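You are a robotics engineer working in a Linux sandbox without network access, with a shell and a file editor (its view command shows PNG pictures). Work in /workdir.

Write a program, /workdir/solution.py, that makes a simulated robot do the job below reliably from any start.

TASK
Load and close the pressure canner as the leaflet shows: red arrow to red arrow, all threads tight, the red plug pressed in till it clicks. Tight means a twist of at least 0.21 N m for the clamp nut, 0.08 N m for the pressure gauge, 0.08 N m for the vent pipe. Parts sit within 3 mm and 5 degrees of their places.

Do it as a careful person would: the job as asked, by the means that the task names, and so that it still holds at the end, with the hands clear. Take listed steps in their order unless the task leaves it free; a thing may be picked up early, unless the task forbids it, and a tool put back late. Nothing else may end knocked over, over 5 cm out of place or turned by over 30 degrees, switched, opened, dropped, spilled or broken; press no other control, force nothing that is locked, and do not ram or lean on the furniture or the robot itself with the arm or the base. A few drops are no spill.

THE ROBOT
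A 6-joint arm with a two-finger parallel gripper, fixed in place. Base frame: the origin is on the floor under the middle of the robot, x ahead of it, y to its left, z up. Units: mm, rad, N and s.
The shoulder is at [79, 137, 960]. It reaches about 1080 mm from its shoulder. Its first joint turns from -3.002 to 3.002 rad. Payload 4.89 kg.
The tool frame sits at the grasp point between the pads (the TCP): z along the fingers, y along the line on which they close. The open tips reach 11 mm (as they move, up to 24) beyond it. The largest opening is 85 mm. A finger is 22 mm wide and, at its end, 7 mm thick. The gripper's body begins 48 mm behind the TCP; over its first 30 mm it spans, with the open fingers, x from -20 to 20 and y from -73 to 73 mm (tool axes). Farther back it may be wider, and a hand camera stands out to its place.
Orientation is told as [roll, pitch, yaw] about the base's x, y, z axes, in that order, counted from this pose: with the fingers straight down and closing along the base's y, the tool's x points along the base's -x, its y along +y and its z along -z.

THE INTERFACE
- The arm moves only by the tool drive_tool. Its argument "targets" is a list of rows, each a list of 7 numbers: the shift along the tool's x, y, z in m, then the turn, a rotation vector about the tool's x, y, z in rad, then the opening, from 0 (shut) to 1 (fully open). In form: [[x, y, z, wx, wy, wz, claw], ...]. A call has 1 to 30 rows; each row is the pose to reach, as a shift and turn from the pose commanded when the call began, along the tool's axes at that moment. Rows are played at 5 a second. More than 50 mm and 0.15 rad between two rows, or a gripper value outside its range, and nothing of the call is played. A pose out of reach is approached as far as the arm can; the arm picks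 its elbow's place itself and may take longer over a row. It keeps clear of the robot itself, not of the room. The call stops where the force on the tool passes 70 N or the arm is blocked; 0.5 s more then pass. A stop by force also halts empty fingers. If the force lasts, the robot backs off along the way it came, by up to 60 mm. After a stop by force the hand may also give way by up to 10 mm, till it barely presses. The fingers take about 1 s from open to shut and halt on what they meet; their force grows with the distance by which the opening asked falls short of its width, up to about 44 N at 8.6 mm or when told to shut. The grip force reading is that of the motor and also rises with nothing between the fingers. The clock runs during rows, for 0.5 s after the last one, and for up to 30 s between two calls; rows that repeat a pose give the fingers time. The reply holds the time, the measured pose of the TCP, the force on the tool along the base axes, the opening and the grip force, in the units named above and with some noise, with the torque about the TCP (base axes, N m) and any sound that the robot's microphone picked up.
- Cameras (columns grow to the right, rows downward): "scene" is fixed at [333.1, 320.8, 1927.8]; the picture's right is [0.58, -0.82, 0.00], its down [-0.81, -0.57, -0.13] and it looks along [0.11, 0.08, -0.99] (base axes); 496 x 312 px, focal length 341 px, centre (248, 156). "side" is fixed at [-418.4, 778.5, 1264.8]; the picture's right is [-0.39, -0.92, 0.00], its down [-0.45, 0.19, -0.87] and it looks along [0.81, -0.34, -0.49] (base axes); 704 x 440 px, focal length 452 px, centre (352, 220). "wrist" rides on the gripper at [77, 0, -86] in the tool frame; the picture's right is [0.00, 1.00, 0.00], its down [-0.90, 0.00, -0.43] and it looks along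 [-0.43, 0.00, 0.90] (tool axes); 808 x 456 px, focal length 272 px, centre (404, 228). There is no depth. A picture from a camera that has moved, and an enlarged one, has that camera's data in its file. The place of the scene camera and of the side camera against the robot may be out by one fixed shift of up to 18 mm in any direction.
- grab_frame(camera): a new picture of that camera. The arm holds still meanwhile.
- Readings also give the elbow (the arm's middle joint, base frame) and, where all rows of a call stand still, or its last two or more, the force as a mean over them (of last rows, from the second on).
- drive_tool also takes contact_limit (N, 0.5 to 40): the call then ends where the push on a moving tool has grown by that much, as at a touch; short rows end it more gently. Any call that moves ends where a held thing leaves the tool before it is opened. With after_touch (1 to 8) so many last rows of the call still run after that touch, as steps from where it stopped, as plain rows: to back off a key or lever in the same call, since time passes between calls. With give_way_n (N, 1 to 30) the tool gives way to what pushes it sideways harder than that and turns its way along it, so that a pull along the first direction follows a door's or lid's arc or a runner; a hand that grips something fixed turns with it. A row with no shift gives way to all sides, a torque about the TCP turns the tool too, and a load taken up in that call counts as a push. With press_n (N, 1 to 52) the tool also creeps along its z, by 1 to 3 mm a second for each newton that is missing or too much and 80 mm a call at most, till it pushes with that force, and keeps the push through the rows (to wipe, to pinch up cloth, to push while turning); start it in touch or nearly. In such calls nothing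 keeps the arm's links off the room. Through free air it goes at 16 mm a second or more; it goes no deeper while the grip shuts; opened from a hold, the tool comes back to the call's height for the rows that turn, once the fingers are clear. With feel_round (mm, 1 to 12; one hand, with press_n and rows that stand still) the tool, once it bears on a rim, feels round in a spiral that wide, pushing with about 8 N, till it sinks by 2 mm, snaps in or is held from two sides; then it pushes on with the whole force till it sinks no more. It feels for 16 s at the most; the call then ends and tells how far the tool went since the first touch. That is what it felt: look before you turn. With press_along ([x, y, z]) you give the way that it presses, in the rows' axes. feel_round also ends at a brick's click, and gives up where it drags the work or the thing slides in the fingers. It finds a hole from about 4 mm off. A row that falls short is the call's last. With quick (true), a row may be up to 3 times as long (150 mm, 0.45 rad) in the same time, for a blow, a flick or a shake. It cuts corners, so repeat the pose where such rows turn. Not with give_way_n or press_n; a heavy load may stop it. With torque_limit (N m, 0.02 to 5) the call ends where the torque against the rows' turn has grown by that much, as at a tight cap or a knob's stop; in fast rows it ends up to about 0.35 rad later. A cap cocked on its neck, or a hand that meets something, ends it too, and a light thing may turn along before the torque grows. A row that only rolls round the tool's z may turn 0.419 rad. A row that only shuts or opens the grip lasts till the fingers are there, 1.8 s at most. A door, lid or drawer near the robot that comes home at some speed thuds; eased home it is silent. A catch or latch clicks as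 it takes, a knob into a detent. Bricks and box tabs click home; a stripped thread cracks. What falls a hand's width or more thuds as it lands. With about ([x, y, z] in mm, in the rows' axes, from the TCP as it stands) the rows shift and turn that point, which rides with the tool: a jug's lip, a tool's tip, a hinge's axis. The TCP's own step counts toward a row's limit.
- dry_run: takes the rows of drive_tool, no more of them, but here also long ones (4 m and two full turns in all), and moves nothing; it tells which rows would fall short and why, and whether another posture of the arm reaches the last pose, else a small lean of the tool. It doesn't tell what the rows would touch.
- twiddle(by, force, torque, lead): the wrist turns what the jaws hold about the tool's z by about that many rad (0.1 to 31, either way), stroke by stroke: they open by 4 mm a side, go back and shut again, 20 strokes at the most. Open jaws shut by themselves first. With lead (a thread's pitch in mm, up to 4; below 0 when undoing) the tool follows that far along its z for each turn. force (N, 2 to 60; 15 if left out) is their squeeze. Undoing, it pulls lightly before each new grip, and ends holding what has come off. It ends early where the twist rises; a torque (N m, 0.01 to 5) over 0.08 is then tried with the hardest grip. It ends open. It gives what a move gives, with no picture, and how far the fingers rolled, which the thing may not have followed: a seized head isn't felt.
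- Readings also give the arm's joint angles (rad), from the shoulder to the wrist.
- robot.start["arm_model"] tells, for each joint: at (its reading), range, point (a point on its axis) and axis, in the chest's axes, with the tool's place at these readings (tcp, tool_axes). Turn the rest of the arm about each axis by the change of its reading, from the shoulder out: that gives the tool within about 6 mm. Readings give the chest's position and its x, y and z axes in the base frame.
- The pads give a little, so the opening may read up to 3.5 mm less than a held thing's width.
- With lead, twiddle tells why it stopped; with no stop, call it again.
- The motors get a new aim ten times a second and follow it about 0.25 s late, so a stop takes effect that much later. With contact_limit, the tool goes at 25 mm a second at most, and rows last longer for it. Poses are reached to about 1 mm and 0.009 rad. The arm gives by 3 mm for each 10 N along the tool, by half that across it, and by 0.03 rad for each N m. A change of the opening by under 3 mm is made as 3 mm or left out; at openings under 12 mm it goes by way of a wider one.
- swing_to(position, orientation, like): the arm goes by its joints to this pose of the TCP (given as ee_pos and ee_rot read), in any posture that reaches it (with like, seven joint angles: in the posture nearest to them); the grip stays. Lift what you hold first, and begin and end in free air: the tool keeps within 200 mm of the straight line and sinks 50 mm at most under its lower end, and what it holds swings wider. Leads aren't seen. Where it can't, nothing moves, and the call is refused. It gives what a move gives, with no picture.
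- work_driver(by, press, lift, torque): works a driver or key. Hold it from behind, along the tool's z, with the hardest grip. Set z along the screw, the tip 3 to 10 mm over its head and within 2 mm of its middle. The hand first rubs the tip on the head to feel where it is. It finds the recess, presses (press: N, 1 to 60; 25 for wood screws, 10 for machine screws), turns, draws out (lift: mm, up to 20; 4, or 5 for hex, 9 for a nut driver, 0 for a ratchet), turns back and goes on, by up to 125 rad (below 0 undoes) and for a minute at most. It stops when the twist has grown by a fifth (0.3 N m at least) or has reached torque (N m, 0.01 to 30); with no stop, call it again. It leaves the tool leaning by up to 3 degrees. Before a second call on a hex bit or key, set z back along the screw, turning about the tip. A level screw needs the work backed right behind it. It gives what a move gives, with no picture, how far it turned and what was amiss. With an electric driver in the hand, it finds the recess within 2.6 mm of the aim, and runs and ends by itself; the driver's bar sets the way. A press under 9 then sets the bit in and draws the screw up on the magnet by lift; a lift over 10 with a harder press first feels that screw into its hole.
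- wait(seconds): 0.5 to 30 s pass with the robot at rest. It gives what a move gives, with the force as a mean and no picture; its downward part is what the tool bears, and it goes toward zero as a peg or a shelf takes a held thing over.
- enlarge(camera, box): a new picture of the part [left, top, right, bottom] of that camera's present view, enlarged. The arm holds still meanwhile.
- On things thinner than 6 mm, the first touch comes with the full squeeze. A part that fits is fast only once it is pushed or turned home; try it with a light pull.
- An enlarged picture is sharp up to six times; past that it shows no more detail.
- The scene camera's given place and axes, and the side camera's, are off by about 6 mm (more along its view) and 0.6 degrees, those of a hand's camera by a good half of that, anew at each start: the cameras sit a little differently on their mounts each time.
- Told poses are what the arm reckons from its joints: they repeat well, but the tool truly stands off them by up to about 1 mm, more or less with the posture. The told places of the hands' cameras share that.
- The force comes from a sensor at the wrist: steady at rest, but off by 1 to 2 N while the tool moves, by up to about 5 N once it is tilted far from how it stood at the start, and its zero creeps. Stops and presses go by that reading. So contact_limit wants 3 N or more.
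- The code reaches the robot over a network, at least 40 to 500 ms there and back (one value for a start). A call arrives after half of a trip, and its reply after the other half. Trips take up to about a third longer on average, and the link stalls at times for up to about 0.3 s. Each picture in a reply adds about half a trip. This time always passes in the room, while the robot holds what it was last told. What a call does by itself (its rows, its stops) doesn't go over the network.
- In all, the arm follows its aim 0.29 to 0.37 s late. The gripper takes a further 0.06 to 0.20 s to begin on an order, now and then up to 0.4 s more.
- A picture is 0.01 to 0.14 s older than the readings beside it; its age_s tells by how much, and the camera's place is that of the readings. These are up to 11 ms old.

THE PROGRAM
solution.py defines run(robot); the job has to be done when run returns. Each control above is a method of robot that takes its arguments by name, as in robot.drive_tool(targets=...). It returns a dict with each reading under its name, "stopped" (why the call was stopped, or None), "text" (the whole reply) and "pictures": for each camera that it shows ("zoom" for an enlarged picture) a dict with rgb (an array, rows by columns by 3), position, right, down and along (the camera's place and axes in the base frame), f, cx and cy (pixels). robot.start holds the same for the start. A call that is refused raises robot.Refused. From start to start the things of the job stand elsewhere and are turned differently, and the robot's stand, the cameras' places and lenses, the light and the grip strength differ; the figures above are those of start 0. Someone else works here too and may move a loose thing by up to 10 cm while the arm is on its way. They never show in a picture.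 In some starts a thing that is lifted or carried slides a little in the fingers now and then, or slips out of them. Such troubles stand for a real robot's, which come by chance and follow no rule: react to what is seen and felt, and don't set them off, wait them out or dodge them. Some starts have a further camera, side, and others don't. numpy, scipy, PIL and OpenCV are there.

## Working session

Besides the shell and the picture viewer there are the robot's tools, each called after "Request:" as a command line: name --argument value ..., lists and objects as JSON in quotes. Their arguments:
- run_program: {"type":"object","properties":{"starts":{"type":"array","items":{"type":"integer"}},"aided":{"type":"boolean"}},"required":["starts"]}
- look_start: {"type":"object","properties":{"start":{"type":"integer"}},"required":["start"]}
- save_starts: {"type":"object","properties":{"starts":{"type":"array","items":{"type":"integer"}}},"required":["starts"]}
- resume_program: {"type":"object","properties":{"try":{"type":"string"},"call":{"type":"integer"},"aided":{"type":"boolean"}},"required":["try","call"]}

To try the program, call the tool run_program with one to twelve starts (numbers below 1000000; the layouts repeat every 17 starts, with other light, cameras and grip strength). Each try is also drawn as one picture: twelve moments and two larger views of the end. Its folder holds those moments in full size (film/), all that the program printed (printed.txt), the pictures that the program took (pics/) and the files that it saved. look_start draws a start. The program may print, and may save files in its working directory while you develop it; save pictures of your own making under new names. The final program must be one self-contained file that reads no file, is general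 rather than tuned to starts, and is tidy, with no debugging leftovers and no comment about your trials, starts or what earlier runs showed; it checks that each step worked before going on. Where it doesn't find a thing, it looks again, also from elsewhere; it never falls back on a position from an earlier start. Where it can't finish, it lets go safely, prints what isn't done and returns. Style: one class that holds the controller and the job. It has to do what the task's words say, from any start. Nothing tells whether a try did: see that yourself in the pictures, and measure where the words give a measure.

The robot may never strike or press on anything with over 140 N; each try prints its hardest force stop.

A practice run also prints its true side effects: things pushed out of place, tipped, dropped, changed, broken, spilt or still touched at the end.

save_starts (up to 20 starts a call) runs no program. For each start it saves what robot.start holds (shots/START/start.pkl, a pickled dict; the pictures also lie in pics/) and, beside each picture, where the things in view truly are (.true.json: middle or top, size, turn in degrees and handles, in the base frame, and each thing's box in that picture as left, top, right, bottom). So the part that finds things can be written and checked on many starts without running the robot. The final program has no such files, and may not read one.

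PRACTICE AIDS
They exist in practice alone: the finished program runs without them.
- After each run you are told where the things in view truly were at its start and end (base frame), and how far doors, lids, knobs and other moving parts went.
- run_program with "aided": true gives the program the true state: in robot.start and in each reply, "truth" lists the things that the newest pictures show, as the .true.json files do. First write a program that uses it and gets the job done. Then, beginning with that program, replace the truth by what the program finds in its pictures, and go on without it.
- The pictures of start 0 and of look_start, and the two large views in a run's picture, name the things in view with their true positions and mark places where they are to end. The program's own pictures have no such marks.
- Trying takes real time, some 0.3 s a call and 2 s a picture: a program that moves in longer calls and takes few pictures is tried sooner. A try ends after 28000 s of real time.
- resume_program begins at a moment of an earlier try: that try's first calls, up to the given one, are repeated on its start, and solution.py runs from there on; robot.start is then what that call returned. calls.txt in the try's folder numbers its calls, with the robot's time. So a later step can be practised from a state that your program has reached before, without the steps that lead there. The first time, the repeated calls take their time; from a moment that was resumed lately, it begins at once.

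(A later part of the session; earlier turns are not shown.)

```bash
cd /workdir && cat src/g_eyes.py
```

```text
    # ------------------------------------------------------------ looking

    def view_of(self, picture):
        axes = Rotation.from_matrix(np.column_stack([picture[key] for key in ("right", "down", "along")])).as_matrix()
        classes = colour_classes(picture["rgb"], table_colour_of(picture["rgb"], self.table_colour))
        return {"rgb": picture["rgb"], "frame": pose(picture["position"], axes), "f": picture["f"], "blurred": {},
                "centre": np.array([picture["cx"], picture["cy"]]) - 0.5, "classes": classes,
                "ground": classes[TABLE], "region": table_region(classes)}

    def look(self, point=None, half=0.0):
        """A view from the wrist camera: all of it, or enlarged to half mm round a point."""
        if point is None:
            picture = self.robot.grab_frame(camera="wrist")["pictures"]["wrist"]
        else:
            pixel, depth = project(dict(self.wide_view, frame=self.tool() @ self.camera @ self.mount), point)
            whole = np.array(self.wide_view["rgb"].shape[1::-1])
            size = whole * np.clip(half * self.wide_view["f"] / depth / whole[1], 1 / 12, 1 / 2)
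            pixel = np.clip(pixel, size, whole - size)
            box = np.rint([*(pixel - size), *(pixel + size)]).astype(int).tolist()
            picture = self.robot.enlarge(camera="wrist", box=box)["pictures"]["zoom"]
        view = self.view_of(picture)
        view["frame"] = view["frame"] @ self.mount
        view["free"] = free_pixels(view, [apply(self.tool(), piece) for piece in finger_pieces(self.reply["width"])])
        canner = free_pixels(view, [span(thing["kind"], thing["frame"]) for thing in self.borne("pot")[:1]])
        view["ground"] = np.maximum(view["ground"], 0.7 * (1 - canner), dtype=np.float16)
        return view

    def past_load(self, view):
        """The view without what the held thing hides."""
        if not self.held:
            return view
        return dict(view, free=view["free"] * free_pixels(view, [span(self.held["kind"], self.tool() @ self.held["hold"])]))

    def viewpoint(self, point, distance, roll=0.0, lean=0.0, slant=0.25):
        """A free pose from which the camera sees the point, its line of sight that far off the tool's axis."""
        outward, obstacles = unit((point - self.hub) * (1, 1, 0)), self.obstacles()
        for _ in range(60):
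            along = outward * np.sin(lean) - UP * np.cos(lean)
            frame = pose(point)
            for _ in range(4):
                axes = self.rolled(frame[:3, 3], along, roll)[:3, :3]
                frame = pose(point - axes @ (self.camera[:3, 3] + distance * polar(-np.sin(slant), 0, np.cos(slant))), axes)
            if self.spare_reach(frame) < 25:
                lean += 0.05 if np.argmin(self.margins(frame)) == 0 else -0.05
            elif self.room(frame, obstacles) < 25:
                distance += 20
            else:
                return frame
        raise RuntimeError("no viewpoint is in reach")

    def share_seen(self, point, frame, obstacles):
        """How much of the place round a point the camera sees past the obstacles, with the tool in that pose."""
        blocks = np.insert(obstacles[obstacles[:, 2] > point[2] + 10], 2, 0, axis=1)
        return unhidden(blocks, point + polar(12, angles(8)), (frame @ self.camera)[:3, 3]).mean()

    def look_round(self, point, distance, half=None, but=None):
        """Two views of a place, from different sides from which the least is in the way."""
        obstacles, options = self.obstacles(but), []
        offset, lean = VANTAGES[self.misses % len(VANTAGES)]
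        for roll in offset + np.array([-0.7, 0.7, -1.5, 1.5, -2.4, 2.4]):
            frame = self.viewpoint(point, distance, roll, lean, slant=0.3)
            seen = self.share_seen(point, frame, obstacles)
            options.append((0.1 * abs(roll) + 0.05 * abs(roll - self.roll_of(self.aim)) - seen, roll, frame))
        options.sort(key=lambda option: option[0])
        second = next(option for option in options if abs(wrap(option[1] - options[0][1])) > 1.3)
        views = []
        for _, _, frame in (options[0], second):
            self.travel(frame)
            views.append(self.past_load(self.look(point, half) if half else self.look()))
        return views

    def plan_survey(self):
        """Chooses points to look at, on two arcs across the table. The scene camera tells where the table is."""
        scene = self.view_of(self.robot.start["pictures"]["scene"])
        rows, columns = np.nonzero((scene["classes"][TABLE] > 0.7) & (scene["region"] > 0))
        if not len(rows):
            raise RuntimeError("the table is not to be seen")
        foot = np.array([*self.hub[:2], self.table_z])
        x, y, _ = np.median(on_level(scene, np.column_stack([columns, rows]), self.table_z), axis=0) - foot
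        heading = np.arctan2(y, x)
        self.travel(self.viewpoint(foot + polar(600, heading), 520, slant=0.2))
        view = self.look()
        for radius, order in ((520, 1), (850, -1)):
            arc = foot + polar(radius, heading + np.arange(-900, 901, 10) / radius)
            arc = arc[sample(np.float32(view["region"]), project(view, arc)[0][None])[0] > 0.5]
            if len(arc) > 30:
                stops = np.linspace(14, len(arc) - 15, (len(arc) - 30) // 45 + 2)
                self.survey_points += list(arc[stops.astype(int)][::order])

    def survey(self, roll=0.0):
        views, (offset, lean) = [], VANTAGES[self.misses % len(VANTAGES)]
        for point in self.survey_points:
            self.travel(self.viewpoint(point, 450, roll + offset, lean, slant=0.2))
            views.append(self.past_load(self.look()))
        return views

    def calibrate(self, pot, views):
        """Looks at the pot from all round, and so measures its place, the table's height and how the camera sits."""
        rim, close = apply(pot["frame"], POT_RIM * UP), []
        for distance, roll, lean in ((330, -2.6, 0), (230, -1.1, -0.1), (300, 0, 0.45), (230, 1.1, -0.1), (330, 2.6, 0.3)):
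            self.travel(self.viewpoint(rim, distance, roll, lean))
            close.append(self.look(rim, 150))
        frame, support, mount = fit_pot_and_camera(pot["frame"], close, views)
        if support < 0.6:
            raise RuntimeError("the views of the pot do not agree")
        pot["frame"], self.mount, self.table_z = frame, mount, frame[2, 3]
        for view in views:
            view["frame"] = view["frame"] @ mount

    def map_surroundings(self, views):
        """Finds the bare table, and the height of whatever else stands there, such as the leaflet or a wall.

        A point is free air if some view shows the table behind it."""
        steps = np.arange(-1300, 1300, 15.0)
        cells = np.stack([*np.meshgrid(steps, steps), np.full((len(steps),) * 2, self.table_z)], -1)
        levels = np.arange(0, 300, 20.0)
        backdrops = [cv2.erode(np.float32(view["classes"][TABLE] > 0.6) * view["free"] * view["region"], np.ones((3, 3)))
                     for view in views]
        free = np.array([np.any([sample(backdrop, project(view, cells + level * UP)[0]) > 0.9
                                 for view, backdrop in zip(views, backdrops)], axis=0) for level in levels])
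        bare = free[0]
        self.bare_spots = cells[cv2.distanceTransform(np.uint8(bare), cv2.DIST_L2, 5) * 15 > 60]
        taken = np.zeros(bare.shape, np.uint8)
        for thing in self.things:
            corners = np.int32(np.rint((span(thing["kind"], thing["frame"])[:, :2] - steps[0]) / 15))
            cv2.fillConvexPoly(taken, cv2.convexHull(corners), 1)
        other = np.uint8(~bare & (cv2.dilate(taken, np.ones((3, 3))) == 0))
        behind = np.any([sample(np.float32(bare), (self.hub[:2] + share * (cells[..., :2] - self.hub[:2]) - steps[0]) / 15) > 0.5
                         for share in np.linspace(0.3, 1, 30)], axis=0)
        solid = (cv2.morphologyEx(other, cv2.MORPH_OPEN, np.ones((5, 5))) > 0) & behind
        solid &= cv2.dilate(np.uint8(bare), np.ones((17, 17))) > 0
        heights = np.where(free.any(0), levels[free.argmax(0)], levels[-1])
        self.walls = table((cells + heights[..., None] * UP)[solid], 8)

    def take_stock(self):
        """Finds the pot, calibrates the camera on it, and then finds everything else."""
        self.plan_survey()
        for roll in (0.0, 1.0, -1.0):
            views = self.survey(roll)
            self.table_colour = np.median([table_colour_of(view["rgb"], self.table_colour) for view in views], axis=0)
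            pots = [pot for view in views for pot in detect([view], ["pot"], self.table_z)]
            self.things = [dict(pot, state="loose") for pot in sorted(pots, key=lambda pot: -pot["score"])[:1]]
            self.map_surroundings(views)
            try:
                if self.things:
                    self.calibrate(self.things[0], views)
                    self.things[0]["state"] = "fitted"
                    self.register(views, [kind for kind in PARTS if kind != "pot"])
                    return self.map_surroundings(views)
            except RuntimeError as trouble:
                print(f"Looking again: {trouble}.")
        raise RuntimeError("the pot is not to be found")

    def register(self, views, kinds, near=None, level=None):
        """Adds the things that the views show, on the table or on a level of the canner, and that were not known."""
        known, new = [thing for thing in self.things if thing is not self.held], []
        if level is None:
            clouds = rims(self.shape_of(self.borne(), np.eye(4)))
            views = [dict(view, free=view["free"] * free_pixels(view, clouds)) for view in views]
        else:
            known = [thing for thing in known
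                     if thing["kind"] not in BASES and span(thing["kind"], thing["frame"])[:, 2].max() > level + 5]
        for thing in detect(views, kinds, level or self.table_z, near):
            rivals = [other for other in known if overlap(thing, other)]
            plausible = level is None or thing["score"] > 0.5 and gap(thing["frame"], self.fitted("pot")["frame"]) < 125
            if plausible and all(self.ousts(thing, rival, views) for rival in rivals):
                new.append(dict(thing, state="loose", level=level))
                self.forget(*rivals)
        self.things += new
        return new

    def ousts(self, thing, rival, views):
        """Whether a find is so clear that the small loose part known in its place must have been pushed away."""
        if rival["state"] != "loose" or rival["kind"] in (*BASES, "holder") or thing["score"] < 0.35:
            return False
        return rate(rival["kind"], rival["frame"], views, rival["level"] or self.table_z)[0] < 0.5 * thing["score"]

    def forget(self, *gone):
        self.things = [thing for thing in self.things if not any(thing is other for other in gone)]

    def lose(self, thing, frame):
        self.forget(thing)
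        self.lost_at = np.array([*frame[:2, 3], self.table_z])

    def levels(self):
        """The heights in and on the canner on which a fallen part may lie."""
        kinds = {thing["kind"] for thing in self.borne()}
        if "lid" in kinds:
            return [self.table_z + LID_SEAT + LID_TOP]
        return [self.table_z + POT_FLOOR + RACK_PLATE * ("rack" in kinds) + 70 * k for k in range(1 + ("jar" in kinds))]

    def search(self, kind):
        """Looks for a part round where one was lost, then in the canner and, if none is known, all over the table."""
        rim, kinds = apply(self.fitted("pot")["frame"], POT_RIM * UP), look_alikes(kind)
        spot, self.lost_at = self.lost_at, None
        if spot is not None and self.register(self.look_round(spot, 340), kinds):
            return
        for roll in (0.0, 1.2, -1.2):
            views = self.look_round(rim, 260, 140)
            in_canner = any(self.register(views, [kind], level=level) for level in self.levels())
            if in_canner or self.candidates(kind) or self.register(self.survey(roll), kinds):
                return

    def candidates(self, kind):
        """The loose things that may be of that kind; a look-alike counts till it has been seen from close by."""
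        things = [thing for thing in self.things if thing["state"] == "loose" and
                  (thing["kind"] == kind or thing["kind"] in look_alikes(kind) and not thing.get("examined"))]
        return sorted(things, key=lambda thing: (thing["kind"] != kind, not thing["level"], thing["score"] < 0.3,
                                                 self.distance_of(thing)))

    def distance_of(self, thing):
        return gap(thing["frame"], pose(self.hub))

    def examine(self, kind):
        """Gives a loose part of that kind, freshly measured from close by. A doubtful one gets another look."""
        self.opening = FULL_OPENING
        for _ in range(6):
            if self.lost_at is not None or not self.candidates(kind):
                self.search(kind)
            if not self.candidates(kind):
                break
            thing = self.candidates(kind)[0]
            middle = middle_of(thing["kind"], thing["frame"])
            size = np.linalg.norm(span(thing["kind"], thing["frame"]) - middle, axis=1).max()
            views = self.look_round(middle, 230 + size / 2, size + 30, but=thing)
            self.lose(thing, thing["frame"])
            for found in self.register(views, look_alikes(kind), middle, thing["level"]):
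                centred = np.linalg.norm(middle_of(found["kind"], found["frame"]) - middle) < 30
                found["examined"], self.lost_at = centred and found["score"] > max(0.3, 0.45 - 0.03 * self.misses), None
                if found["examined"] and found["kind"] == kind:
                    return found
            self.misses += 1
        raise RuntimeError(f"the {kind} is not to be found")

    def fitted(self, kind):
        return next(thing for thing in self.things if thing["kind"] == kind and thing["state"] == "fitted")

    def borne(self, base=None):
        """The pot with all that it bears, or just one base (pot, rack or lid) with the small parts on it."""
        things = [thing for thing in self.things if thing["state"] in ("seated", "fitted")]
        return [thing for thing in things if base in (None, thing["kind"])
                or thing["kind"] not in BASES and SEATS[thing["kind"]]["base"] == base]

    def shape_of(self, things, frame):
        """The edges of these things in the given frame, with the whole canner to hide them."""
        def shapes(group):
            return join(*[carried(PARTS[thing["kind"]]["shape"], inverse(frame) @ thing["frame"]) for thing in group])
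        return {"edges": shapes(things)["edges"], "blocks": shapes(self.borne())["blocks"]}

    def refit(self, base, views, doubt, reaches=(3, 2, 1.2, 0.8), starts=()):
        """Refines the place of the whole canner, or of one base on it. Gives whether the views bear it out."""
        things, before = self.borne(base), self.fitted(base or "pot")["frame"]
        shape = self.shape_of(things, before)
        views, doubts = [self.past_load(view) for view in views], [doubt, doubt, min(doubt, 1), 1e-4, 1e-4, doubt / 100]
        frame, support, _ = best_fit_of(fit(shape, start, views, doubts, reaches) for start in (before, *starts))
        if support < 0.3:
            return False
        for thing in things:
            thing["frame"] = frame @ inverse(before) @ thing["frame"]
        return True

    def check_canner(self, views, doubt):
        """Makes sure that the canner stands where it stood. If it does not, finds it anew by the pot's red arrow."""
        if not self.refit(None, views, doubt):
            views = self.look_round(apply(self.fitted("pot")["frame"], POT_RIM * UP), 400)
            starts = [spun(frame, spin) for view in views for _, frame in guesses("pot", view, self.table_z)
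                      for spin in (0, -0.06, 0.06)]
            self.refit(None, views, 10, (10, 6, 4, 2.5, 1.5, 1), starts)
            raise RuntimeError("the canner was not where it had been")

    def measure_hold(self, view):
        """Sees how the held part sits in the fingers: it may have slid down between the pads, or swung."""
        thing, tool = self.held, self.tool()
        part, across = PARTS[thing["kind"]], unit(tool[:3, 1] * (1, 1, 0))
        axes = np.column_stack([np.cross(across, UP), across, UP])
        results = []
        for slide, play, handicap in ((0, 0.15, 0), (6, 0.15, 0.03), (0, 2, 0.12), (6, 2, 0.15)):
            frame, support, _ = fit_turns(part["shape"], part["period"] * (part["period"] <= 60),
                                          shifted(tool @ thing["hold"], -slide * UP), [view],
                                          [play, 0.3, 2, 0.01, 0.05, 0.06], (5, 3.5, 2.5, 1.5, 1, 0.7), axes=axes)
            results.append((support - handicap, frame))
        support, frame = max(results, key=lambda result: result[0])
        if support > 0.3:
            thing["hold"] = inverse(tool) @ frame
```

```bash
cd /workdir && cat src/b_shapes.py src/c_parts.py src/d_vision.py
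```

```text
# ---------------------------------------------------------------- shapes of the parts
# A shape is a set of tables in the part's own frame (origin under its middle, z up):
#   edges   point, tangent, the normals of the two faces that meet there, radius of rounding
#   skin    point, normal, colour class
#   blocks  upright cylinders (x, y, bottom, top, radius) that hide things and stand in the way

TABLE, LIGHT, CREAM, DARK, GREY, RED, BRASS, GOLD, WOOD, STEEL = range(10)


def table(*columns):
    """Columns side by side; single values and single vectors are repeated in every row."""
    columns = [np.atleast_2d(np.asarray(c, float)) for c in columns]
    rows = max(len(c) for c in columns)
    return np.hstack([np.broadcast_to(c, (rows, c.shape[1])) for c in columns])


def angles(count):
    return (np.arange(count) + 0.5) * 2 * np.pi / count


def circle(radius, z, at=(0, 0, 0), where=None, normal=UP):
    """A circle drawn on a level face."""
    a = angles(int(np.clip(radius * 2, 12, 96))) if where is None else where
    return {"edges": table(polar(radius, a, z) + at, polar(1, a + np.pi / 2), normal, normal, 0)}


def lines(*corners, normals=(UP, UP), count=5):
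    """Straight edges from corner to corner."""
    corners, along = np.array(corners, float), (np.arange(count)[:, None] + 0.5) / count
    return {"edges": np.vstack([table(a + along * (b - a), unit(b - a), *normals, 0)
                                for a, b in zip(corners, corners[1:])])}


def paint(colour, radius, z, at=(0, 0, 0), count=12, normal=UP):
    """A ring of points of one colour on a level face."""
    return {"skin": table(polar(radius, angles(count), z) + at, normal, colour)}


def drum(radius, bottom, top, colour=None, at=(0, 0, 0), rounding=(0, 0), lobes=0.0):
    """An upright cylinder with rounded ends, or with ten lobes of the given height."""
    a = angles(60 if lobes else int(np.clip(radius * 2, 12, 96)))
    reach = radius - lobes * np.cos(10 * a)
    tangent = unit(polar(reach, a + np.pi / 2) + polar(10 * lobes * np.sin(10 * a), a))
    out = np.cross(tangent, UP)
    edges = [table(polar(reach - r, a, z - side * r) + at, tangent, out, side * UP, r)
             for z, side, r in ((bottom, -1, rounding[0]), (top, 1, rounding[1]))]
    levels = np.linspace(bottom + rounding[0], top - rounding[1], 7)[1:-1]
    if not lobes:
        edges += [table(polar(0, 0, levels) + at, UP, polar(1, q), polar(1, q + np.pi / 2), radius) for q in angles(4)]
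    shape = {"edges": np.vstack(edges), **block(radius - lobes, bottom + rounding[0], top - rounding[1], at)}
    if colour is not None:
        a = angles(12)
        shape["skin"] = np.vstack([table(polar(radius, a, z) + at, polar(1, a), colour) for z in levels[[0, -1]]])
    return shape


def prism(corners, bottom, top, colour):
    """An upright prism over a polygon whose corners run anticlockwise."""
    corners = np.array(corners, float)
    sides = np.roll(corners, -1, 0) - corners
    outs = unit(np.cross(sides, UP))
    pieces = []
    for k, (a, side, out) in enumerate(zip(corners, sides, outs)):
        count = int(np.clip(np.linalg.norm(side) / 8, 4, 16))
        pieces += [lines(a + z * UP, a + side + z * UP, normals=(out, face), count=count)
                   for z, face in ((bottom, -UP), (top, UP))]
        pieces.append(lines(a + bottom * UP, a + top * UP, normals=(out, outs[k - 1])))
        pieces += [{"skin": table(a + side * s + UP * (bottom + h * (top - bottom)), out, colour)}
                   for s in (0.3, 0.7) for h in (0.25, 0.75)]
    return join(*pieces)


def hexagon(flats, bottom, top):
    return join(prism(polar(flats / np.sqrt(3), angles(6)), bottom, top, BRASS), block(flats / 2, bottom, top))


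def block(radius, bottom, top, at=(0, 0, 0)):
    return {"blocks": table(at[0], at[1], bottom, top, radius)}


def arrow(tip, base, half, z):
    corners = np.array([[0, tip, z], [-half, base, z], [half, base, z]])
    inner = 0.5 * corners + 0.5 * corners.mean(0)
    return join(lines(*corners, corners[0]), {"skin": table(np.tile(inner, (3, 1)), UP, RED)})


def join(*pieces):
    return {key: np.vstack([np.empty((0, width))] + [p[key] for p in pieces if key in p])
            for key, width in (("edges", 13), ("skin", 7), ("blocks", 5))}


def carried(shape, frame):
    """The edges and blocks of an upright shape, as seen from the outside of its frame."""
    edges, blocks = shape["edges"].copy(), shape["blocks"].copy()
    edges[:, :12] = (edges[:, :12].reshape(-1, 3) @ frame[:3, :3].T).reshape(-1, 12)
    edges[:, :3] += frame[:3, 3]
    blocks[:, :3] = apply(frame, blocks[:, :3])
    blocks[:, 3] += blocks[:, 2] - shape["blocks"][:, 2]
    return {"edges": edges, "blocks": blocks}


STUDS = polar(119.0, angles(4))
RINGS = polar(51.9, angles(4))
BOSSES = dict(zip(("gauge", "pipe", "plug"), polar(64.0, np.radians([90, -30, 210]))))
POT_RIM, POT_FLOOR, STUD_TOP, LID_SEAT = 104.8, 6.2, 131.0, 97.8
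RACK_PLATE, LUG_TOP, LID_TOP, BOSS_TOP, STEM, HOLDER_TOP = 5.0, 17.5, 23.5, 33.6, 8.0, 20.0


def pot_shape():
    rim = angles(96)
    rim = rim[(abs(wrap(rim - np.pi / 4, np.pi / 2)) > 0.14) & (abs(wrap(rim + np.pi / 2)) > 0.19)]
    tab = [(-15.8, -108, 103.3), (-15.8, -128.7, 103.3), (15.8, -128.7, 103.3), (15.8, -108, 103.3)]
    handles = [(side * x, y, 0) for side in (-1, 1) for x, y in ((112, -28), (126, -20), (126, 0), (126, 20), (112, 28))]
    return join(circle(106, POT_RIM, where=rim), circle(95.1, POT_RIM), lines(*tab), arrow(-109.4, -128.7, 12, 103.3),
                paint(LIGHT, 100.5, POT_RIM, count=24), block(105, 0, POT_FLOOR), block(18, 95, 103, (0, -116, 0)),
                *[block(5.5, 0, POT_RIM - 0.5, at) for at in polar(100.5, angles(80))],
                *[join(drum(3.3, POT_RIM, STUD_TOP, at=at), block(14, 88, 103, at)) for at in STUDS],
                *[block(13, 62, 84, at) for at in handles])


def lid_shape():
    lugs = [join(drum(14.6, 7.8, LUG_TOP, at=at), circle(6.2, LUG_TOP, at), paint(LIGHT, 10.5, LUG_TOP, at, 4))
            for at in STUDS]
    bosses = [join(drum(12, 24, BOSS_TOP, at=at), circle(6, BOSS_TOP, at)) for at in BOSSES.values()]
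    return join(drum(104.6, 6.2, 17.6), *lugs, *bosses, drum(19.5, 33, 53, rounding=(2.6, 2.6)),
                arrow(-80.5, -62.8, 10.9, 24), paint(LIGHT, 92, 21), paint(DARK, 10, 53), block(75, 17, 23))


def rack_shape():
    square = angles(4) + np.pi / 4
    spots = np.vstack([at + polar(14, square) for at in RINGS] + [polar(59.9, square), polar(75.9, square)])
    return join(circle(89, RACK_PLATE), drum(10.7, 68, 88, rounding=(2.3, 2.3)), block(88, 0, RACK_PLATE),
                *[circle(3.8, RACK_PLATE, at) for at in spots], *[circle(31.4, 19, at, angles(24)) for at in RINGS],
                {"skin": table(spots + RACK_PLATE * UP, UP, DARK)}, paint(DARK, 4, 88, count=6),
                *[paint(LIGHT, 14, RACK_PLATE, at, 4) for at in RINGS], paint(LIGHT, 85, RACK_PLATE))


def holder_shape():
    spots = [(x, y, 20) for x in (-14, 14) for y in np.linspace(-88, 88, 9)]
    blocks = [block(11.5, 0, 20, (x, y)) for x in (-11.5, 11.5) for y in np.linspace(-85, 85, 19)]
    return join(prism([(22.5, -95, 0), (22.5, 95, 0), (-22.5, 95, 0), (-22.5, -95, 0)], 0, 20, STEEL),
                {"skin": table(spots * 2, UP, WOOD)}, *[circle(5.3, 20, (0, y, 0)) for y in (-65, 0, 65)], *blocks)


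# keys:   a colour that gives the part away, a point amid that colour, and the least and greatest radius of the patch
# period: the turn about its axis after which the part looks the same (0: round)
# rests:  the tilts (degrees) at which it can lie
# grip:   the height and width of the place where the fingers take it, and the lowest height their tips may reach
# flats:  how many sides it has there on which the pads lie flat, if it is not round
PARTS = {
    "pot": dict(shape=pot_shape(), keys=[(RED, (0, -122, 103.3), 2.5, 9)], period=360, rests=[0]),
    "lid": dict(shape=lid_shape(), keys=[(RED, (0, -69, 24), 2.5, 9)], period=360, rests=[0], grip=(43, 39, 33)),
    "rack": dict(shape=rack_shape(), keys=[(DARK, (0, 0, 80), 7, 17)], period=90, rests=[0], grip=(78, 21.5, 65)),
    "jar": dict(shape=join(circle(19.2, 70), drum(24.4, 56.2, 70, GOLD, rounding=(0, 1.8)),
                           drum(26.6, 0, 53.3, rounding=(3, 4)), paint(CREAM, 12, 70), paint(GOLD, 21.5, 70),
                           {"skin": drum(26.6, -2, 60, RED)["skin"]}),
                keys=[(CREAM, (0, 0, 70), 10, 27), (RED, (0, 0, 28), 7, 30)], period=0, rests=[0, 90],
                grip=(63, 49, 54)),
    "holder": dict(shape=holder_shape(), keys=[(WOOD, (0, 0, 15), 14, 32)], period=180, rests=[0]),
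    "gauge": dict(shape=join(drum(22.1, 21.8, 42, STEEL, rounding=(1, 2.7)), circle(19.9, 42), hexagon(18.2, STEM, 21.8),
                             drum(4.6, 0, STEM), paint(LIGHT, 8, 42), paint(LIGHT, 15, 42),
                             paint(BRASS, 7, STEM, count=6, normal=-UP), paint(STEEL, 16, 21.8, normal=-UP)),
                  keys=[(LIGHT, (0, 0, 42), 6, 25), (BRASS, (0, 0, 13), 3.5, 13)], period=60, rests=[0, 53, 92, 180],
                  grip=(32, 44.5, 20)),
    "pipe": dict(shape=join(drum(4.5, 0, STEM, BRASS), hexagon(20.6, STEM, 21.8),
                            drum(3.9, 21.8, 44, BRASS, rounding=(0, 2)), paint(BRASS, 7, 21.8, count=6)),
                 keys=[(BRASS, (0, 0, 15), 5, 15), (GOLD, (0, 0, 15), 5, 15)], period=60, rests=[90, 65, 0],
                 grip=(15, 23, 4.5), flats=6),
    "nut": dict(shape=join(drum(14.8, 5, 17, DARK, lobes=0.6), circle(5, 17), paint(GREY, 10, 17),
                           drum(8.9, 0, 5), circle(5, 0, normal=-UP), paint(GREY, 7, 0, normal=-UP)),
                keys=[(DARK, (0, 0, 12), 7, 20), (GREY, (0, 0, 12), 7, 20)], period=36, rests=[0, 180, 90],
                grip=(11, 30.5, 3.5), flats=10),
    "weight": dict(shape=join(drum(15.7, 18.5, 26, DARK, rounding=(0, 1.5)), drum(15.5, 0, 18.5, STEEL),
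                              paint(GREY, 5, 26), paint(GREY, 12, 26), circle(5.9, 0, normal=-UP),
                              paint(LIGHT, 11, 0, normal=-UP), paint(DARK, 2, 0, count=6, normal=-UP)),
                   keys=[(DARK, (0, 0, 24), 3, 20), (GREY, (0, 0, 24), 7, 20), (LIGHT, (0, 0, 0), 10, 17)],
                   period=0, rests=[0, 90, 180], grip=(15, 31.5, 6)),
    "plug": dict(shape=join(drum(10.4, STEM, 21, RED, rounding=(1.4, 2.4)), drum(4.5, 0, STEM, RED), paint(RED, 5, 21),
                            paint(RED, 7.5, STEM, normal=-UP)),
                 keys=[(RED, (0, 0, 15), 5.5, 14)], period=0, rests=[0, 55, 90, 180], grip=(14.5, 21, 10)),
}


# The steps of the leaflet in their order; the nuts are taken crosswise.
# base:   the part that carries it
# places: where its origin belongs in the base's frame
# turns:  its turns there, if they matter
# hover:  a height over its place at which it is clear of the base
# rest:   the height over its place to which it goes by itself
# twist:  the torque (N m) to which its thread is turned down; the nuts are only snugged at first
# tips:   the height on the part to which the fingertips reach while they turn it
FITTED = {name: boss + (BOSS_TOP - STEM) * UP for name, boss in BOSSES.items()}
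SEATS = {
    "rack": dict(base="pot", places=[POT_FLOOR * UP], turns=np.arange(4) * np.pi / 2, hover=140, rest=0),
    "jar": dict(base="rack", places=RINGS + RACK_PLATE * UP, hover=135, rest=0),
    "lid": dict(base="pot", places=[LID_SEAT * UP], turns=[0], hover=45, rest=0),
    "nut": dict(base="pot", places=STUDS[[0, 2, 1, 3]] + (LID_SEAT + LUG_TOP) * UP, hover=27, rest=7, twist=0.13, tips=7.5),
    "pipe": dict(base="lid", places=[FITTED["pipe"]], hover=20, rest=4, twist=0.25, tips=10.5),
    "gauge": dict(base="lid", places=[FITTED["gauge"]], hover=20, rest=4, twist=0.25, tips=22),
    "plug": dict(base="lid", places=[FITTED["plug"]], hover=20, rest=1.5),
    "weight": dict(base="lid", places=[FITTED["pipe"] + 26 * UP], hover=30, rest=0),
}
BASES = ("pot", "rack", "lid")
LOOK_ALIKES = (["nut", "weight"], ["jar", "gauge"])
PITCH = 1.25
NUT_TWISTS = (0.3, 0.48, 0.48)   # N m, round by round; about two thirds stay, well over the 0.21 that count as tight


# ---------------------------------------------------------------- the hand

FULL_OPENING = 85.0
HAND_BALLS = np.array([[77, 0, -92, 22], [45, 0, -105, 22], [0, 0, -105, 42], [0, 0, -150, 45], [0, 0, -200, 45]])


def tip_reach(opening):
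    """How far the fingertips stand beyond the TCP; the fingers swing on links."""
    return 11 + np.sqrt(57.5 ** 2 - (opening / 2 - 5.5) ** 2) - 44


@lru_cache(maxsize=64)
def finger_pieces(opening):
    """The convex pieces of both fingers, each as a cloud of points in the tool frame."""
    face = np.array([opening / 2, tip_reach(opening)])
    profiles = [(11, face + [(0, 0), (7.2, 0), (0, -38), (7.2, -38)]),
                (8, face + [(7, -3), (16, -3), (7, -42), (15, -42)]),
                (19.5, [face + (1, -42), face + (13, -42), (7, -80), (21, -80)]),
                (14, [face + (13, -42), face + (32, -48), (21, -80), (69, -85)]),
                (37, [(0, -66), (36, -66), (0, -85), (38, -85)])]
    x, across, back = (g.reshape(-1, 1) for g in np.meshgrid(np.linspace(-1, 1, 5), [0, 0.5, 1], np.linspace(0, 1, 5)))
    weights = np.hstack([(1 - across) * (1 - back), across * (1 - back), (1 - across) * back, across * back])
    return np.array([np.hstack([x * half, weights @ np.array(corners)]) * (1, side, 1)
                     for half, corners in profiles for side in (-1, 1)])


# ---------------------------------------------------------------- pictures
# A view is a picture with its camera: "rgb", "frame" (x right, y down, z along the line of sight),
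# "f", "centre", and masks: "free" (not hidden by the hand or its load), "ground" (what parts may lie on),
# "region" (within the table's outline) and "classes" (colours).

def project(view, points):
    """Pixels and depths of points."""
    local = (points - view["frame"][:3, 3]) @ view["frame"][:3, :3]
    depth = np.maximum(local[..., 2], 1.0)
    return view["centre"] + view["f"] * local[..., :2] / depth[..., None], depth


def on_level(view, pixels, z):
    """Where the rays through the pixels meet the level z."""
    slope = (np.asarray(pixels, float) - view["centre"]) / view["f"]
    rays = np.concatenate([slope, np.ones_like(slope[..., :1])], -1) @ view["frame"][:3, :3].T
    eye = view["frame"][:3, 3]
    return eye + rays * (z - eye[2]) / np.minimum(rays[..., 2:], -0.05)


def free_pixels(view, clouds):
    """The mask of a view's pixels that none of these convex clouds of points hides."""
    hidden = np.zeros(view["rgb"].shape[:2], np.uint8)
    for cloud in clouds:
        cv2.fillConvexPoly(hidden, cv2.convexHull(np.int32(np.clip(project(view, cloud)[0], -3e4, 3e4))), 1)
    return np.float32(cv2.dilate(hidden, np.ones((5, 5))) == 0)


def sample(image, pixels):
    """The image's values at an array of pixels (rows by columns by 2); zero outside the image."""
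    return cv2.remap(image, pixels.astype(np.float32), None, cv2.INTER_LINEAR)


def in_sight(view, points):
    return sample(view["free"], project(view, points)[0][None])[0] > 0.99


def unhidden(blocks, points, eye):
    """Which points have no block between them and the eye."""
    ray = (eye - points)[:, None]
    start = points[:, None, :2] - blocks[:, :2]
    rise = np.where(abs(ray[..., 2]) < 1e-6, 1e-6, ray[..., 2])
    ends = np.stack([blocks[:, 2] + 0.3 - points[:, 2:], blocks[:, 3] - 0.3 - points[:, 2:]]) / rise
    first, last = np.clip(ends.min(0), 0, 1), np.clip(ends.max(0), 0, 1)
    nearest = np.clip(-dot(start, ray[..., :2]) / (dot(ray[..., :2], ray[..., :2]) + 1e-9), first, last)
    miss = np.linalg.norm(start + nearest[..., None] * ray[..., :2], axis=-1)
    return ~np.any((last > first) & (miss < blocks[:, 4] - 0.4), axis=1)


def outline(shape, frame, view):
    """The points and tangents of a shape's edges that show in a view."""
    eye = apply(inverse(frame), view["frame"][:3, 3])
    core, tangent, one, other, radius = np.split(shape["edges"], [3, 6, 9, 12], axis=1)
    sharp, points = radius[:, 0] == 0, core
    for _ in range(3):
        sight = unit(eye - points)
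        a, b = dot(one, sight), dot(other, sight)
        points = core + radius * unit(abs(b)[:, None] * one + abs(a)[:, None] * other)
    shown = np.where(sharp, np.maximum(a, b) > 0.08, a * b < 0) & in_sight(view, apply(frame, points))
    shown[shown] = unhidden(shape["blocks"], points[shown], eye)
    return apply(frame, points[shown]), tangent[shown] @ frame[:3, :3].T


def find_edges(view, points, tangents, reach):
    """Looks across each expected edge for the picture's edge, at most reach mm away.

    Gives how far off it lies (mm), how clear it is (0 to 1) and the direction in space in which that counts."""
    pixels, depth = project(view, points)
    along = unit(project(view, points + 0.1 * tangents)[0] - pixels)
    across = along[:, ::-1] * [1, -1]
    scale = view["f"] / depth
    step = max(0.6, reach * np.median(scale) / 9)
    offsets = np.arange(-11, 12)
    blur = round(0.6 * step, 1)
    if blur not in view["blurred"]:
        view["blurred"][blur] = cv2.GaussianBlur(view["rgb"].astype(np.float32) + 8, (0, 0), blur)
    grid = pixels[:, None] + step * offsets[:, None] * across[:, None]
    profile = sum(sample(view["blurred"][blur], grid + k * (step + 0.6) * along[:, None]) for k in (-1, 0, 1)) / 3
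    change, slope = (np.linalg.norm(p[:, 2:] - p[:, :-2], axis=-1) for p in (profile ** 0.5, profile ** 1.5))
    change *= sample(view["free"], grid[:, 2:]) * sample(view["free"], grid[:, :-2]) > 0.99
    left, middle, right = change[:, :-2], change[:, 1:-1], change[:, 2:]
    clear = middle / (middle + 1.0) * (middle >= left) * (middle > right) * (left * right > 0)
    best = np.argmax(clear * np.exp(-0.5 * (offsets[2:-2] / 7) ** 2), axis=1)
    left, middle, right, clear = (x[np.arange(len(best)), best] for x in (slope, slope[:, 1:], slope[:, 2:], clear))
    offset = offsets[2:-2][best] + np.clip(0.5 * (right - left) / np.maximum(2 * middle - left - right, 1e-6), -1, 1)
    lean = dot(across, pixels - view["centre"]) / view["f"]
    direction = np.column_stack([across, -lean]) @ view["frame"][:3, :3].T
    return offset * step / scale, ramp(clear, 0.15, 0.6), direction


def fit(shape, frame, views, doubt, reaches=(5, 3, 2, 1.2, 0.8), axes=np.eye(3), mount_doubt=1e-6):
    """Moves a shape till its edges lie on those of the views.

    doubt: how far the given frame may be out, along and about the axes (mm, rad). With mount_doubt the views'
    cameras are corrected too, all by one shift and turn. Gives the frame, the share of the edges that were
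    found in place, and the cameras' correction."""
    middle = shape["edges"][:, :3].mean(0)
    stiffness = 1 / np.concatenate([doubt, np.broadcast_to(mount_doubt, 6)]) ** 2
    total, mount, support = np.zeros(12), np.eye(4), 0.0
    for reach in reaches:
        rows, misses, weights, grains = [], [], [], []
        centre = apply(frame, middle)
        for view in views:
            view = dict(view, frame=view["frame"] @ mount)
            points, tangents = outline(shape, frame, view)
            if len(points) < 8:
                continue
            miss, weight, way = find_edges(view, points, tangents, reach)
            eye, camera = view["frame"][:3, 3], view["frame"][:3, :3]
            rows.append(np.hstack([way @ axes, np.cross(points - centre, way) @ axes,
                                   -way @ camera, -np.cross(points - eye, way) @ camera]))
            misses.append(miss)
            weights.append(weight)
            grains.append(project(view, points)[1] / view["f"])
        if not rows:
            return frame, 0.0, mount
        rows, misses, weights, grains = (np.concatenate(x) for x in (rows, misses, weights, grains))
        noise = np.maximum(0.3 * reach, 0.6 * grains)
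        change = np.zeros(12)
        for _ in range(5):
            trust = weights / (1 + ((misses - rows @ change) / noise) ** 2) ** 2 / (1.5 * noise) ** 2
            change = np.linalg.solve(rows.T @ (trust[:, None] * rows) + np.diag(stiffness),
                                     rows.T @ (trust * misses) - stiffness * total)
        total += change
        rotation = turn(axes @ change[3:6])
        frame = pose(centre + axes @ change[:3] - rotation @ centre, rotation) @ frame
        mount = mount @ pose(change[6:9], turn(change[9:]))
        support = np.mean(weights * (abs(misses - rows @ change) < 0.3 + grains))
    return frame, support, mount


def best_fit_of(results):
    return max(results, key=lambda result: result[1])


def fit_turns(shape, period, frame, *details, **options):
    """The best fit() from several first turns, since lobes, corners and studs are found only from close by."""
    spins = (0, -0.06, 0.06) if period > 60 else np.radians(np.arange(3 if period else 1) * period / 3)
    return best_fit_of(fit(shape, spun(frame, spin), *details, **options) for spin in spins)


def fit_shifts(shape, frame, *details):
    """The best fit() from several first places, since the two edges of a rim are easily taken for each other."""
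    shifts = [0 * UP, *polar(7, angles(6)), *polar(14, angles(12))]
    return best_fit_of(fit(shape, shifted(frame, shift), *details) for shift in shifts)


def fit_pot_and_camera(frame, close, far):
    """The pot's frame, its support and the camera's correction, from close views all round it and some far ones.

    Each close view alone puts the pot elsewhere; the shift of the camera that reconciles them is the first guess."""
    shape, doubt, reaches = PARTS["pot"]["shape"], [6, 6, 6, 1e-4, 1e-4, 0.1], (8, 6, 4, 3, 2, 1.2, 0.8)
    places = [fit_shifts(shape, frame, [view], doubt, reaches)[0][:3, 3] - frame[:3, 3] for view in close]
    rows = [np.hstack([np.eye(3), -view["frame"][:3, :3]]) for view in close]
    shifts = np.linalg.lstsq(np.vstack([*rows, 0.2 * np.eye(6)]), np.concatenate([*places, np.zeros(6)]), rcond=None)[0]
    first = pose(shifts[3:])
    views = [dict(view, frame=view["frame"] @ first) for view in close + far]
    frame, support, mount = fit_turns(shape, 360, shifted(frame, shifts[:3]), views, doubt, (*reaches, 0.8),
                                      mount_doubt=[4] * 3 + [0.01] * 3)
    return frame, support, first @ mount
```

```bash
cd /workdir && cat build.py load.py sub.py dev.py lg.sh; ls; cat x_drop2.py
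```

```text
# usage: build.py [dev [extra.py]]   -> solution.py
import glob,sys
s=''.join(open(f).read() for f in sorted(glob.glob('/workdir/src/*.py')))
if len(sys.argv)>1:
    s+='\nKEEP = True\n'+open('/workdir/dev.py').read()+''.join(open(f).read() for f in sys.argv[2:])
open('/workdir/solution.py','w').write(s); compile(s,'solution.py','exec')
import numpy as np, cv2, pickle, glob, time, os
np.set_printoptions(precision=2,suppress=True,linewidth=170)
exec(compile(''.join(open(f).read() for f in sorted(glob.glob('/workdir/src/*.py'))),'all','exec'))
def draw(v,shape,fr,im=None,col=(255,0,255)):
    im=v['rgb'][:,:,::-1].copy() if im is None else im; X,T=outline(shape,fr,v)[:2]
    for u in project(v,X)[0]: cv2.circle(im,(int(u[0]*16),int(u[1]*16)),14,col,-1,cv2.LINE_AA,4)
    return im
NAMES=dict(pot='canner pot',lid='canner lid',rack='jar rack',jar='small relish jar',holder='fittings holder',gauge='pressure gauge',pipe='vent pipe',nut='clamp nut',weight='regulator weight',plug='safety plug')
MID=dict(pot=(0,-11.5,65),lid=(0,0,26),rack=(0,0,44),jar=(0,0,35),holder=(0,0,10),gauge=(0,0,21),pipe=(0,0,22),nut=(0,0,8.5),weight=(0,0,13),plug=(0,0,10.5))
class Fake:
    Refused=ValueError
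    def __init__(s,n): s.start=pickle.load(open(f'/workdir/shots/{n%17}/start.pkl','rb'))
def wview(f):
    p=pickle.load(open(f,'rb')); v=dict(p,blurred={})
    v['free']=free_pixels(v,[apply(p['tool'],c) for c in finger_pieces(p['width'])])
    v['classes']=colour_classes(p['rgb'],table_colour_of(p['rgb'],p['tc'])); v['ground']=v['classes'][TABLE]; v['region']=table_region(v['classes']); return v
def loader(f,n=0):
    L=CannerLoader(Fake(n)); L.__dict__.update(pickle.load(open(f,'rb'))); return L
def sub(f,*pairs):
    s=open(f).read()
    for a,b in pairs:
        assert s.count(a)==1,(f,s.count(a),a); s=s.replace(a,b)
    open(f,'w').write(s)
def between(f,a,b,new):
    s=open(f).read(); i=s.index(a); j=s.index(b,i) if b else len(s); open(f,'w').write(s[:i]+new+s[j:])


# ======== development hooks
import pickle, time, functools, traceback
np.set_printoptions(precision=2, suppress=True, linewidth=200)
LOG = []; BEGAN = time.time(); GUARD = 75 * 60
STATE = dict(n=0, truth={}, robot=None, t=0, loader=None, depth=0)
NAMES = dict(pot='canner pot',lid='canner lid',rack='jar rack',jar='small relish jar',holder='fittings holder',gauge='pressure gauge',pipe='vent pipe',nut='clamp nut',weight='regulator weight',plug='safety plug')
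MID = dict(pot=(0,-11.5,65),lid=(0,0,26),rack=(0,0,44),jar=(0,0,35),holder=(0,0,10),gauge=(0,0,21),pipe=(0,0,22),nut=(0,0,8.5),weight=(0,0,13),plug=(0,0,10.5))
def log(*a):
    with open('log.txt', 'a') as f: print('%6.1f #%d' % (STATE['t'], STATE['n']), *a, file=f)
_print = print
def print(*a, **k):
    if 'file' not in k: log('PRINT', *a); _print('#%d' % STATE['n'], *[str(x)[:150] for x in a])
    else: _print(*a, **k)
class Spy:
    def __init__(s, r): s.r = r; s.start = r.start; s.Refused = r.Refused
    def __getattr__(s, name):
        def call(**k):
            if time.time() - BEGAN > GUARD: raise KeyError('wall clock guard')
            r = getattr(s.r, name)(**k); STATE['n'] += 1; STATE['t'] = r.get('time', STATE['t'])
            if 'truth' in r and r.get('pictures'): STATE['truth'] = r['truth']
            if name == 'drive_tool':
                extra = [l for l in r['text'].split('\n') if l.split(':')[0] not in ('time','ee_pos','ee_rot','ft_force','moment','width','gripper_force','joint angles','elbow','chest position','chest axes','mean force') and not l.startswith('stopped in') and not l.startswith('joints allow')]
                opts = {a: b for a, b in k.items() if a != 'targets' and a != 'press_along'}
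                if opts or r['stopped'] or extra or len(k['targets']) == 1 or STATE.get('verbose'):
                    log('   drive', len(k['targets']), opts, 'p', r['ee_pos'], 'F', r['ft_force'], 'Mz', r['moment'][2], 'w', r['width'], 'q6', r['joint angles'][6], (r['stopped'] or '')[:90], [e[:170] for e in extra] or '')
            return r
        return call
def vs_truth(kind, frame):
    ts = [t for t in STATE['truth'] if t['name'] == NAMES[kind]]
    if not ts: return ''
    c = apply(frame, MID[kind]); t = min(ts, key=lambda t: np.linalg.norm(c - t['centre']))
    return 'ERR %s tilt %d/%d yaw %d/%d' % (np.round(c - t['centre'], 1), np.degrees(tilt_of(frame)), t['tilt'], np.degrees(yaw_of(frame)), t['yaw'])
def tell(t): return '%s %.2f %s t%d' % (t['kind'], t.get('score', 0), np.round(t['frame'][:3, 3]).astype(int), np.degrees(tilt_of(t['frame'])))
def hook(name, before=None, after=None):
    f = getattr(CannerLoader, name)
    @functools.wraps(f)
    def g(self, *a, **k):
        if before: before(self, *a, **k)
        r = f(self, *a, **k)
        if after: after(self, r, *a, **k)
        return r
    setattr(CannerLoader, name, g)
def overlay(shape, frame, view, tag):
    im = view['rgb'][:, :, ::-1].copy(); X = outline(shape, frame, view)[0]
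    for u in project(view, X)[0]: cv2.circle(im, (int(u[0]*16), int(u[1]*16)), 12, (255, 0, 255), -1, cv2.LINE_AA, 4)
    cv2.imwrite('o%03d_%s.jpg' % (STATE['n'], tag), im)
_fit = fit
def fit(shape, frame, views, *a, **k):
    r = _fit(shape, frame, views, *a, **k); STATE.setdefault('fits', []).append((r[1], shape, frame, r[0], views)); STATE['fits'] = STATE['fits'][-14:]; return r
def best_fit(tag):
    if not STATE.get('fits'): return ''
    s, shape, f0, f1, views = max(STATE['fits'], key=lambda x: x[0]); overlay(shape, f1, views[0], tag); STATE['best'] = f1
    return 'sup %.2f d %s tilt %.1f dyaw %.1f' % (s, np.round((f1 - f0)[:3, 3], 1), np.degrees(np.arccos(min(1, f0[:3, 2] @ f1[:3, 2]))), np.degrees(wrap(yaw_of(f1) - yaw_of(f0))))
def clear(*a, **k): STATE['fits'] = []
def keep(self, r, *a, **k):
    pickle.dump(dict(rgb=r['rgb'], frame=r['frame'], f=r['f'], centre=r['centre'], tool=self.tool(), width=self.reply['width'], tc=self.table_colour, tz=self.table_z, truth=STATE['truth'], hold=self.held and self.held['hold']), open('w%03d.pkl' % STATE['n'], 'wb')) if KEEP else None
def snapshot(self, kind, number):
    log('==== install', kind, number)
    pickle.dump({k: v for k, v in self.__dict__.items() if k not in ('robot', 'reply', 'wide_view')}, open('s%03d_%s%d.pkl' % (STATE['n'], kind, number), 'wb'))
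hook('look', after=keep)
hook('install', before=snapshot)
hook('calibrate', before=clear, after=lambda s, r, pot, v: log('calib', s.mount[:3, 3], turn_of(s.mount[:3, :3]) * 1000, 'tz %.1f' % s.table_z, best_fit('cal'), vs_truth('pot', pot['frame'])))
hook('register', after=lambda s, r, *a, **k: log('register', '; '.join(tell(t) for t in r), vs_truth(r[0]['kind'], r[0]['frame']) if 0 < len(r) < 3 else ''))
hook('plan', after=lambda s, r, t, seats, obs, *a, **k: any(t is o for o in s.things) and log('plan', r and 'lean %d tilt %d roll %.1f w %.0f open %.0f at %s' % (np.degrees(np.arccos(np.clip(-r[0][2, 2], -1, 1))), np.degrees(np.arccos(np.clip(-(t['frame'] @ r[0])[2, 2], -1, 1))), s.roll_of(t['frame'] @ r[0]), r[1], r[2], np.round(r[0][:3, 3], 1))))
_fp = fit_part
def fit_part(kind, frame, views, **k):
    if 'reaches' in k: clear()
    r = _fp(kind, frame, views, **k)
    if 'reaches' in k: log('pregrasp', best_fit('pre'), 'col %.2f' % colour_match(kind, r[0], views[0], 0)[0], vs_truth(kind, r[0]))
    return r
hook('pick', after=lambda s, r, t, *a: log('picked w', t['width']))
hook('measure_hold', before=lambda s, v: (clear(), STATE.update(h0=s.held['hold'].copy())), after=lambda s, r, v: log('hold', best_fit('hold'), 'moved', np.round((s.tool() @ (s.held['hold'] - STATE['h0']))[:3, 3], 1), vs_truth(s.held['kind'], s.tool() @ s.held['hold'])))
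hook('refit', before=clear, after=lambda s, r, base, *a, **k: log('refit', base, r, best_fit('can%s' % (base or '')), vs_truth(base or 'pot', s.fitted(base or 'pot')['frame'])))
hook('height_over', after=lambda s, r, seat: log('   height over seat %.1f off %s' % (r, ((s.tool() @ s.held['hold']) - seat)[:2, 3])))
hook('tighten', after=lambda s, r, t, z: log('tighten', r, 'target %.2f' % t, 'zero %.3f' % z, 'last %.3f' % STATE.get('tw', 0)))
hook('screw', after=lambda s, r, t, z: log('screwed', t['kind'], t['number'], 'lift %.2f' % t['lift']))
hook('twist', after=lambda s, r: STATE.update(tw=r))
hook('inspect', before=clear, after=lambda s, r, t, *a: log('inspect', best_fit('insp'), vs_truth(t['kind'], t['frame'])))
def run(robot):
    if 'SNAP' in globals():
        loader = CannerLoader.__new__(CannerLoader); loader.__dict__.update(SNAP); loader.robot, loader.reply = Spy(robot), robot.start
        loader.wide_view = loader.view_of(robot.grab_frame(camera='wrist')['pictures']['wrist'])
    else: loader = CannerLoader(Spy(robot))
    try:
        if 'special' in globals(): special(loader)
        else: loader.work()
    except Exception:
        log(traceback.format_exc()); _print(traceback.format_exc()[-700:])
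    import resource; log('end cpu', time.process_time(), 'MB', resource.getrusage(0).ru_maxrss // 1000)
#!/bin/bash
# lg.sh run from_pattern nlines
sed -e 's/"joints allow[^"]*",* *//; s/\[\]$//; s/stopped in row \([0-9]*\): the \([a-z]*\)[^[]*/STOP\1 \2 /' runs/$1/log.txt | grep -A$3 -m1 -- "$2" | cut -c1-220
build.py
cal.pkl
dev.py
dims.py
dims2.py
dims3.py
e0.txt
e1.py
e1.txt
e2.py
e3.py
e4.py
e_new.txt
e_old.txt
leaf.py
lg.sh
lib.py
lib2.py
load.py
m.py
mont.py
motion.py
pics
runs
samples.npy
shots
snap.py
solution.py
src
src_ctx6
src_old
start0
sub.py
t10.py
t7.py
t8.py
t9.py
t_bias.py
t_c.py
t_cal.py
t_col.py
t_crop.py
t_det.py
t_elbow.py
t_eval.py
t_g.py
t_one.py
t_plan.py
t_plan2.py
t_prof.py
t_reg.py
t_samples.py
t_stat.py
t_stop.py
t_sum.py
t_tone.py
t_tone2.py
t_under.py
t_view.py
t_x.py
t_y.py
tri.py
truths.py
tw.py
v
vw.py
x_drop.py
x_drop2.py
x_dry.py
x_nuts.py
x_rests.py
x_snap.py
x_strip.py

# practice only: let parts fall to exercise the recovery
DROPPED = set(); RNG = []
_insert = CannerLoader.insert
def dropping_insert(self, thing, number):
    if not RNG:
        RNG.append(np.random.default_rng(int(abs(sum(self.robot.start['ee_pos'])) * 10) + SEED)); RNG.append(RNG[0].random() < OVER)
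    rng, kind = RNG[0], thing['kind']
    if (kind, number) not in DROPPED:
        DROPPED.add((kind, number))
        if rng.random() < CHANCE[kind]:
            over = RNG[1] and kind not in BASES and kind != 'jar' and rng.random() < 0.5
            if over:
                seat = self.best_seat(self.seats(kind, number), thing['grasp'], thing['width'], self.obstacles())[1]
                centre = self.fitted('pot')['frame'][:3, 3]
                shift = (centre - seat[:3, 3]) * (1, 1, 0) * rng.uniform(0.3, 0.5) + (SEATS[kind]['hover'] + 5) * UP + [*rng.uniform(-8, 8, 2), 0]
                self.travel(shifted(seat @ thing['grasp'], shift))
            else:
                spot = next(self.table_seats(thing))[0][:3, 3]
                self.travel(self.rolled(spot + rng.uniform(70, 110) * UP, unit(-UP + polar(TILT[kind], rng.uniform(0, 7))), rng.uniform(-1, 1)))
            at = self.tool() @ thing['hold']
            self.held = None; self.grip(85); log('DROP', kind, number, 'over' if over else 'table', at[:3, 3], 'tilt %d' % np.degrees(tilt_of(at)))
            self.lose(thing, at)
            raise RuntimeError(f'TEST DROP {kind}')
    return _insert(self, thing, number)
CannerLoader.insert = dropping_insert
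SEED, OVER = 1, 0.4
CHANCE = dict(rack=0, jar=0.0, lid=0, nut=0.5, pipe=0.3, gauge=0.6, plug=1, weight=0.7)
TILT = dict(rack=0.1, jar=0.1, lid=0.1, nut=0.8, pipe=0.2, gauge=0.5, plug=0.8, weight=0.8)
```

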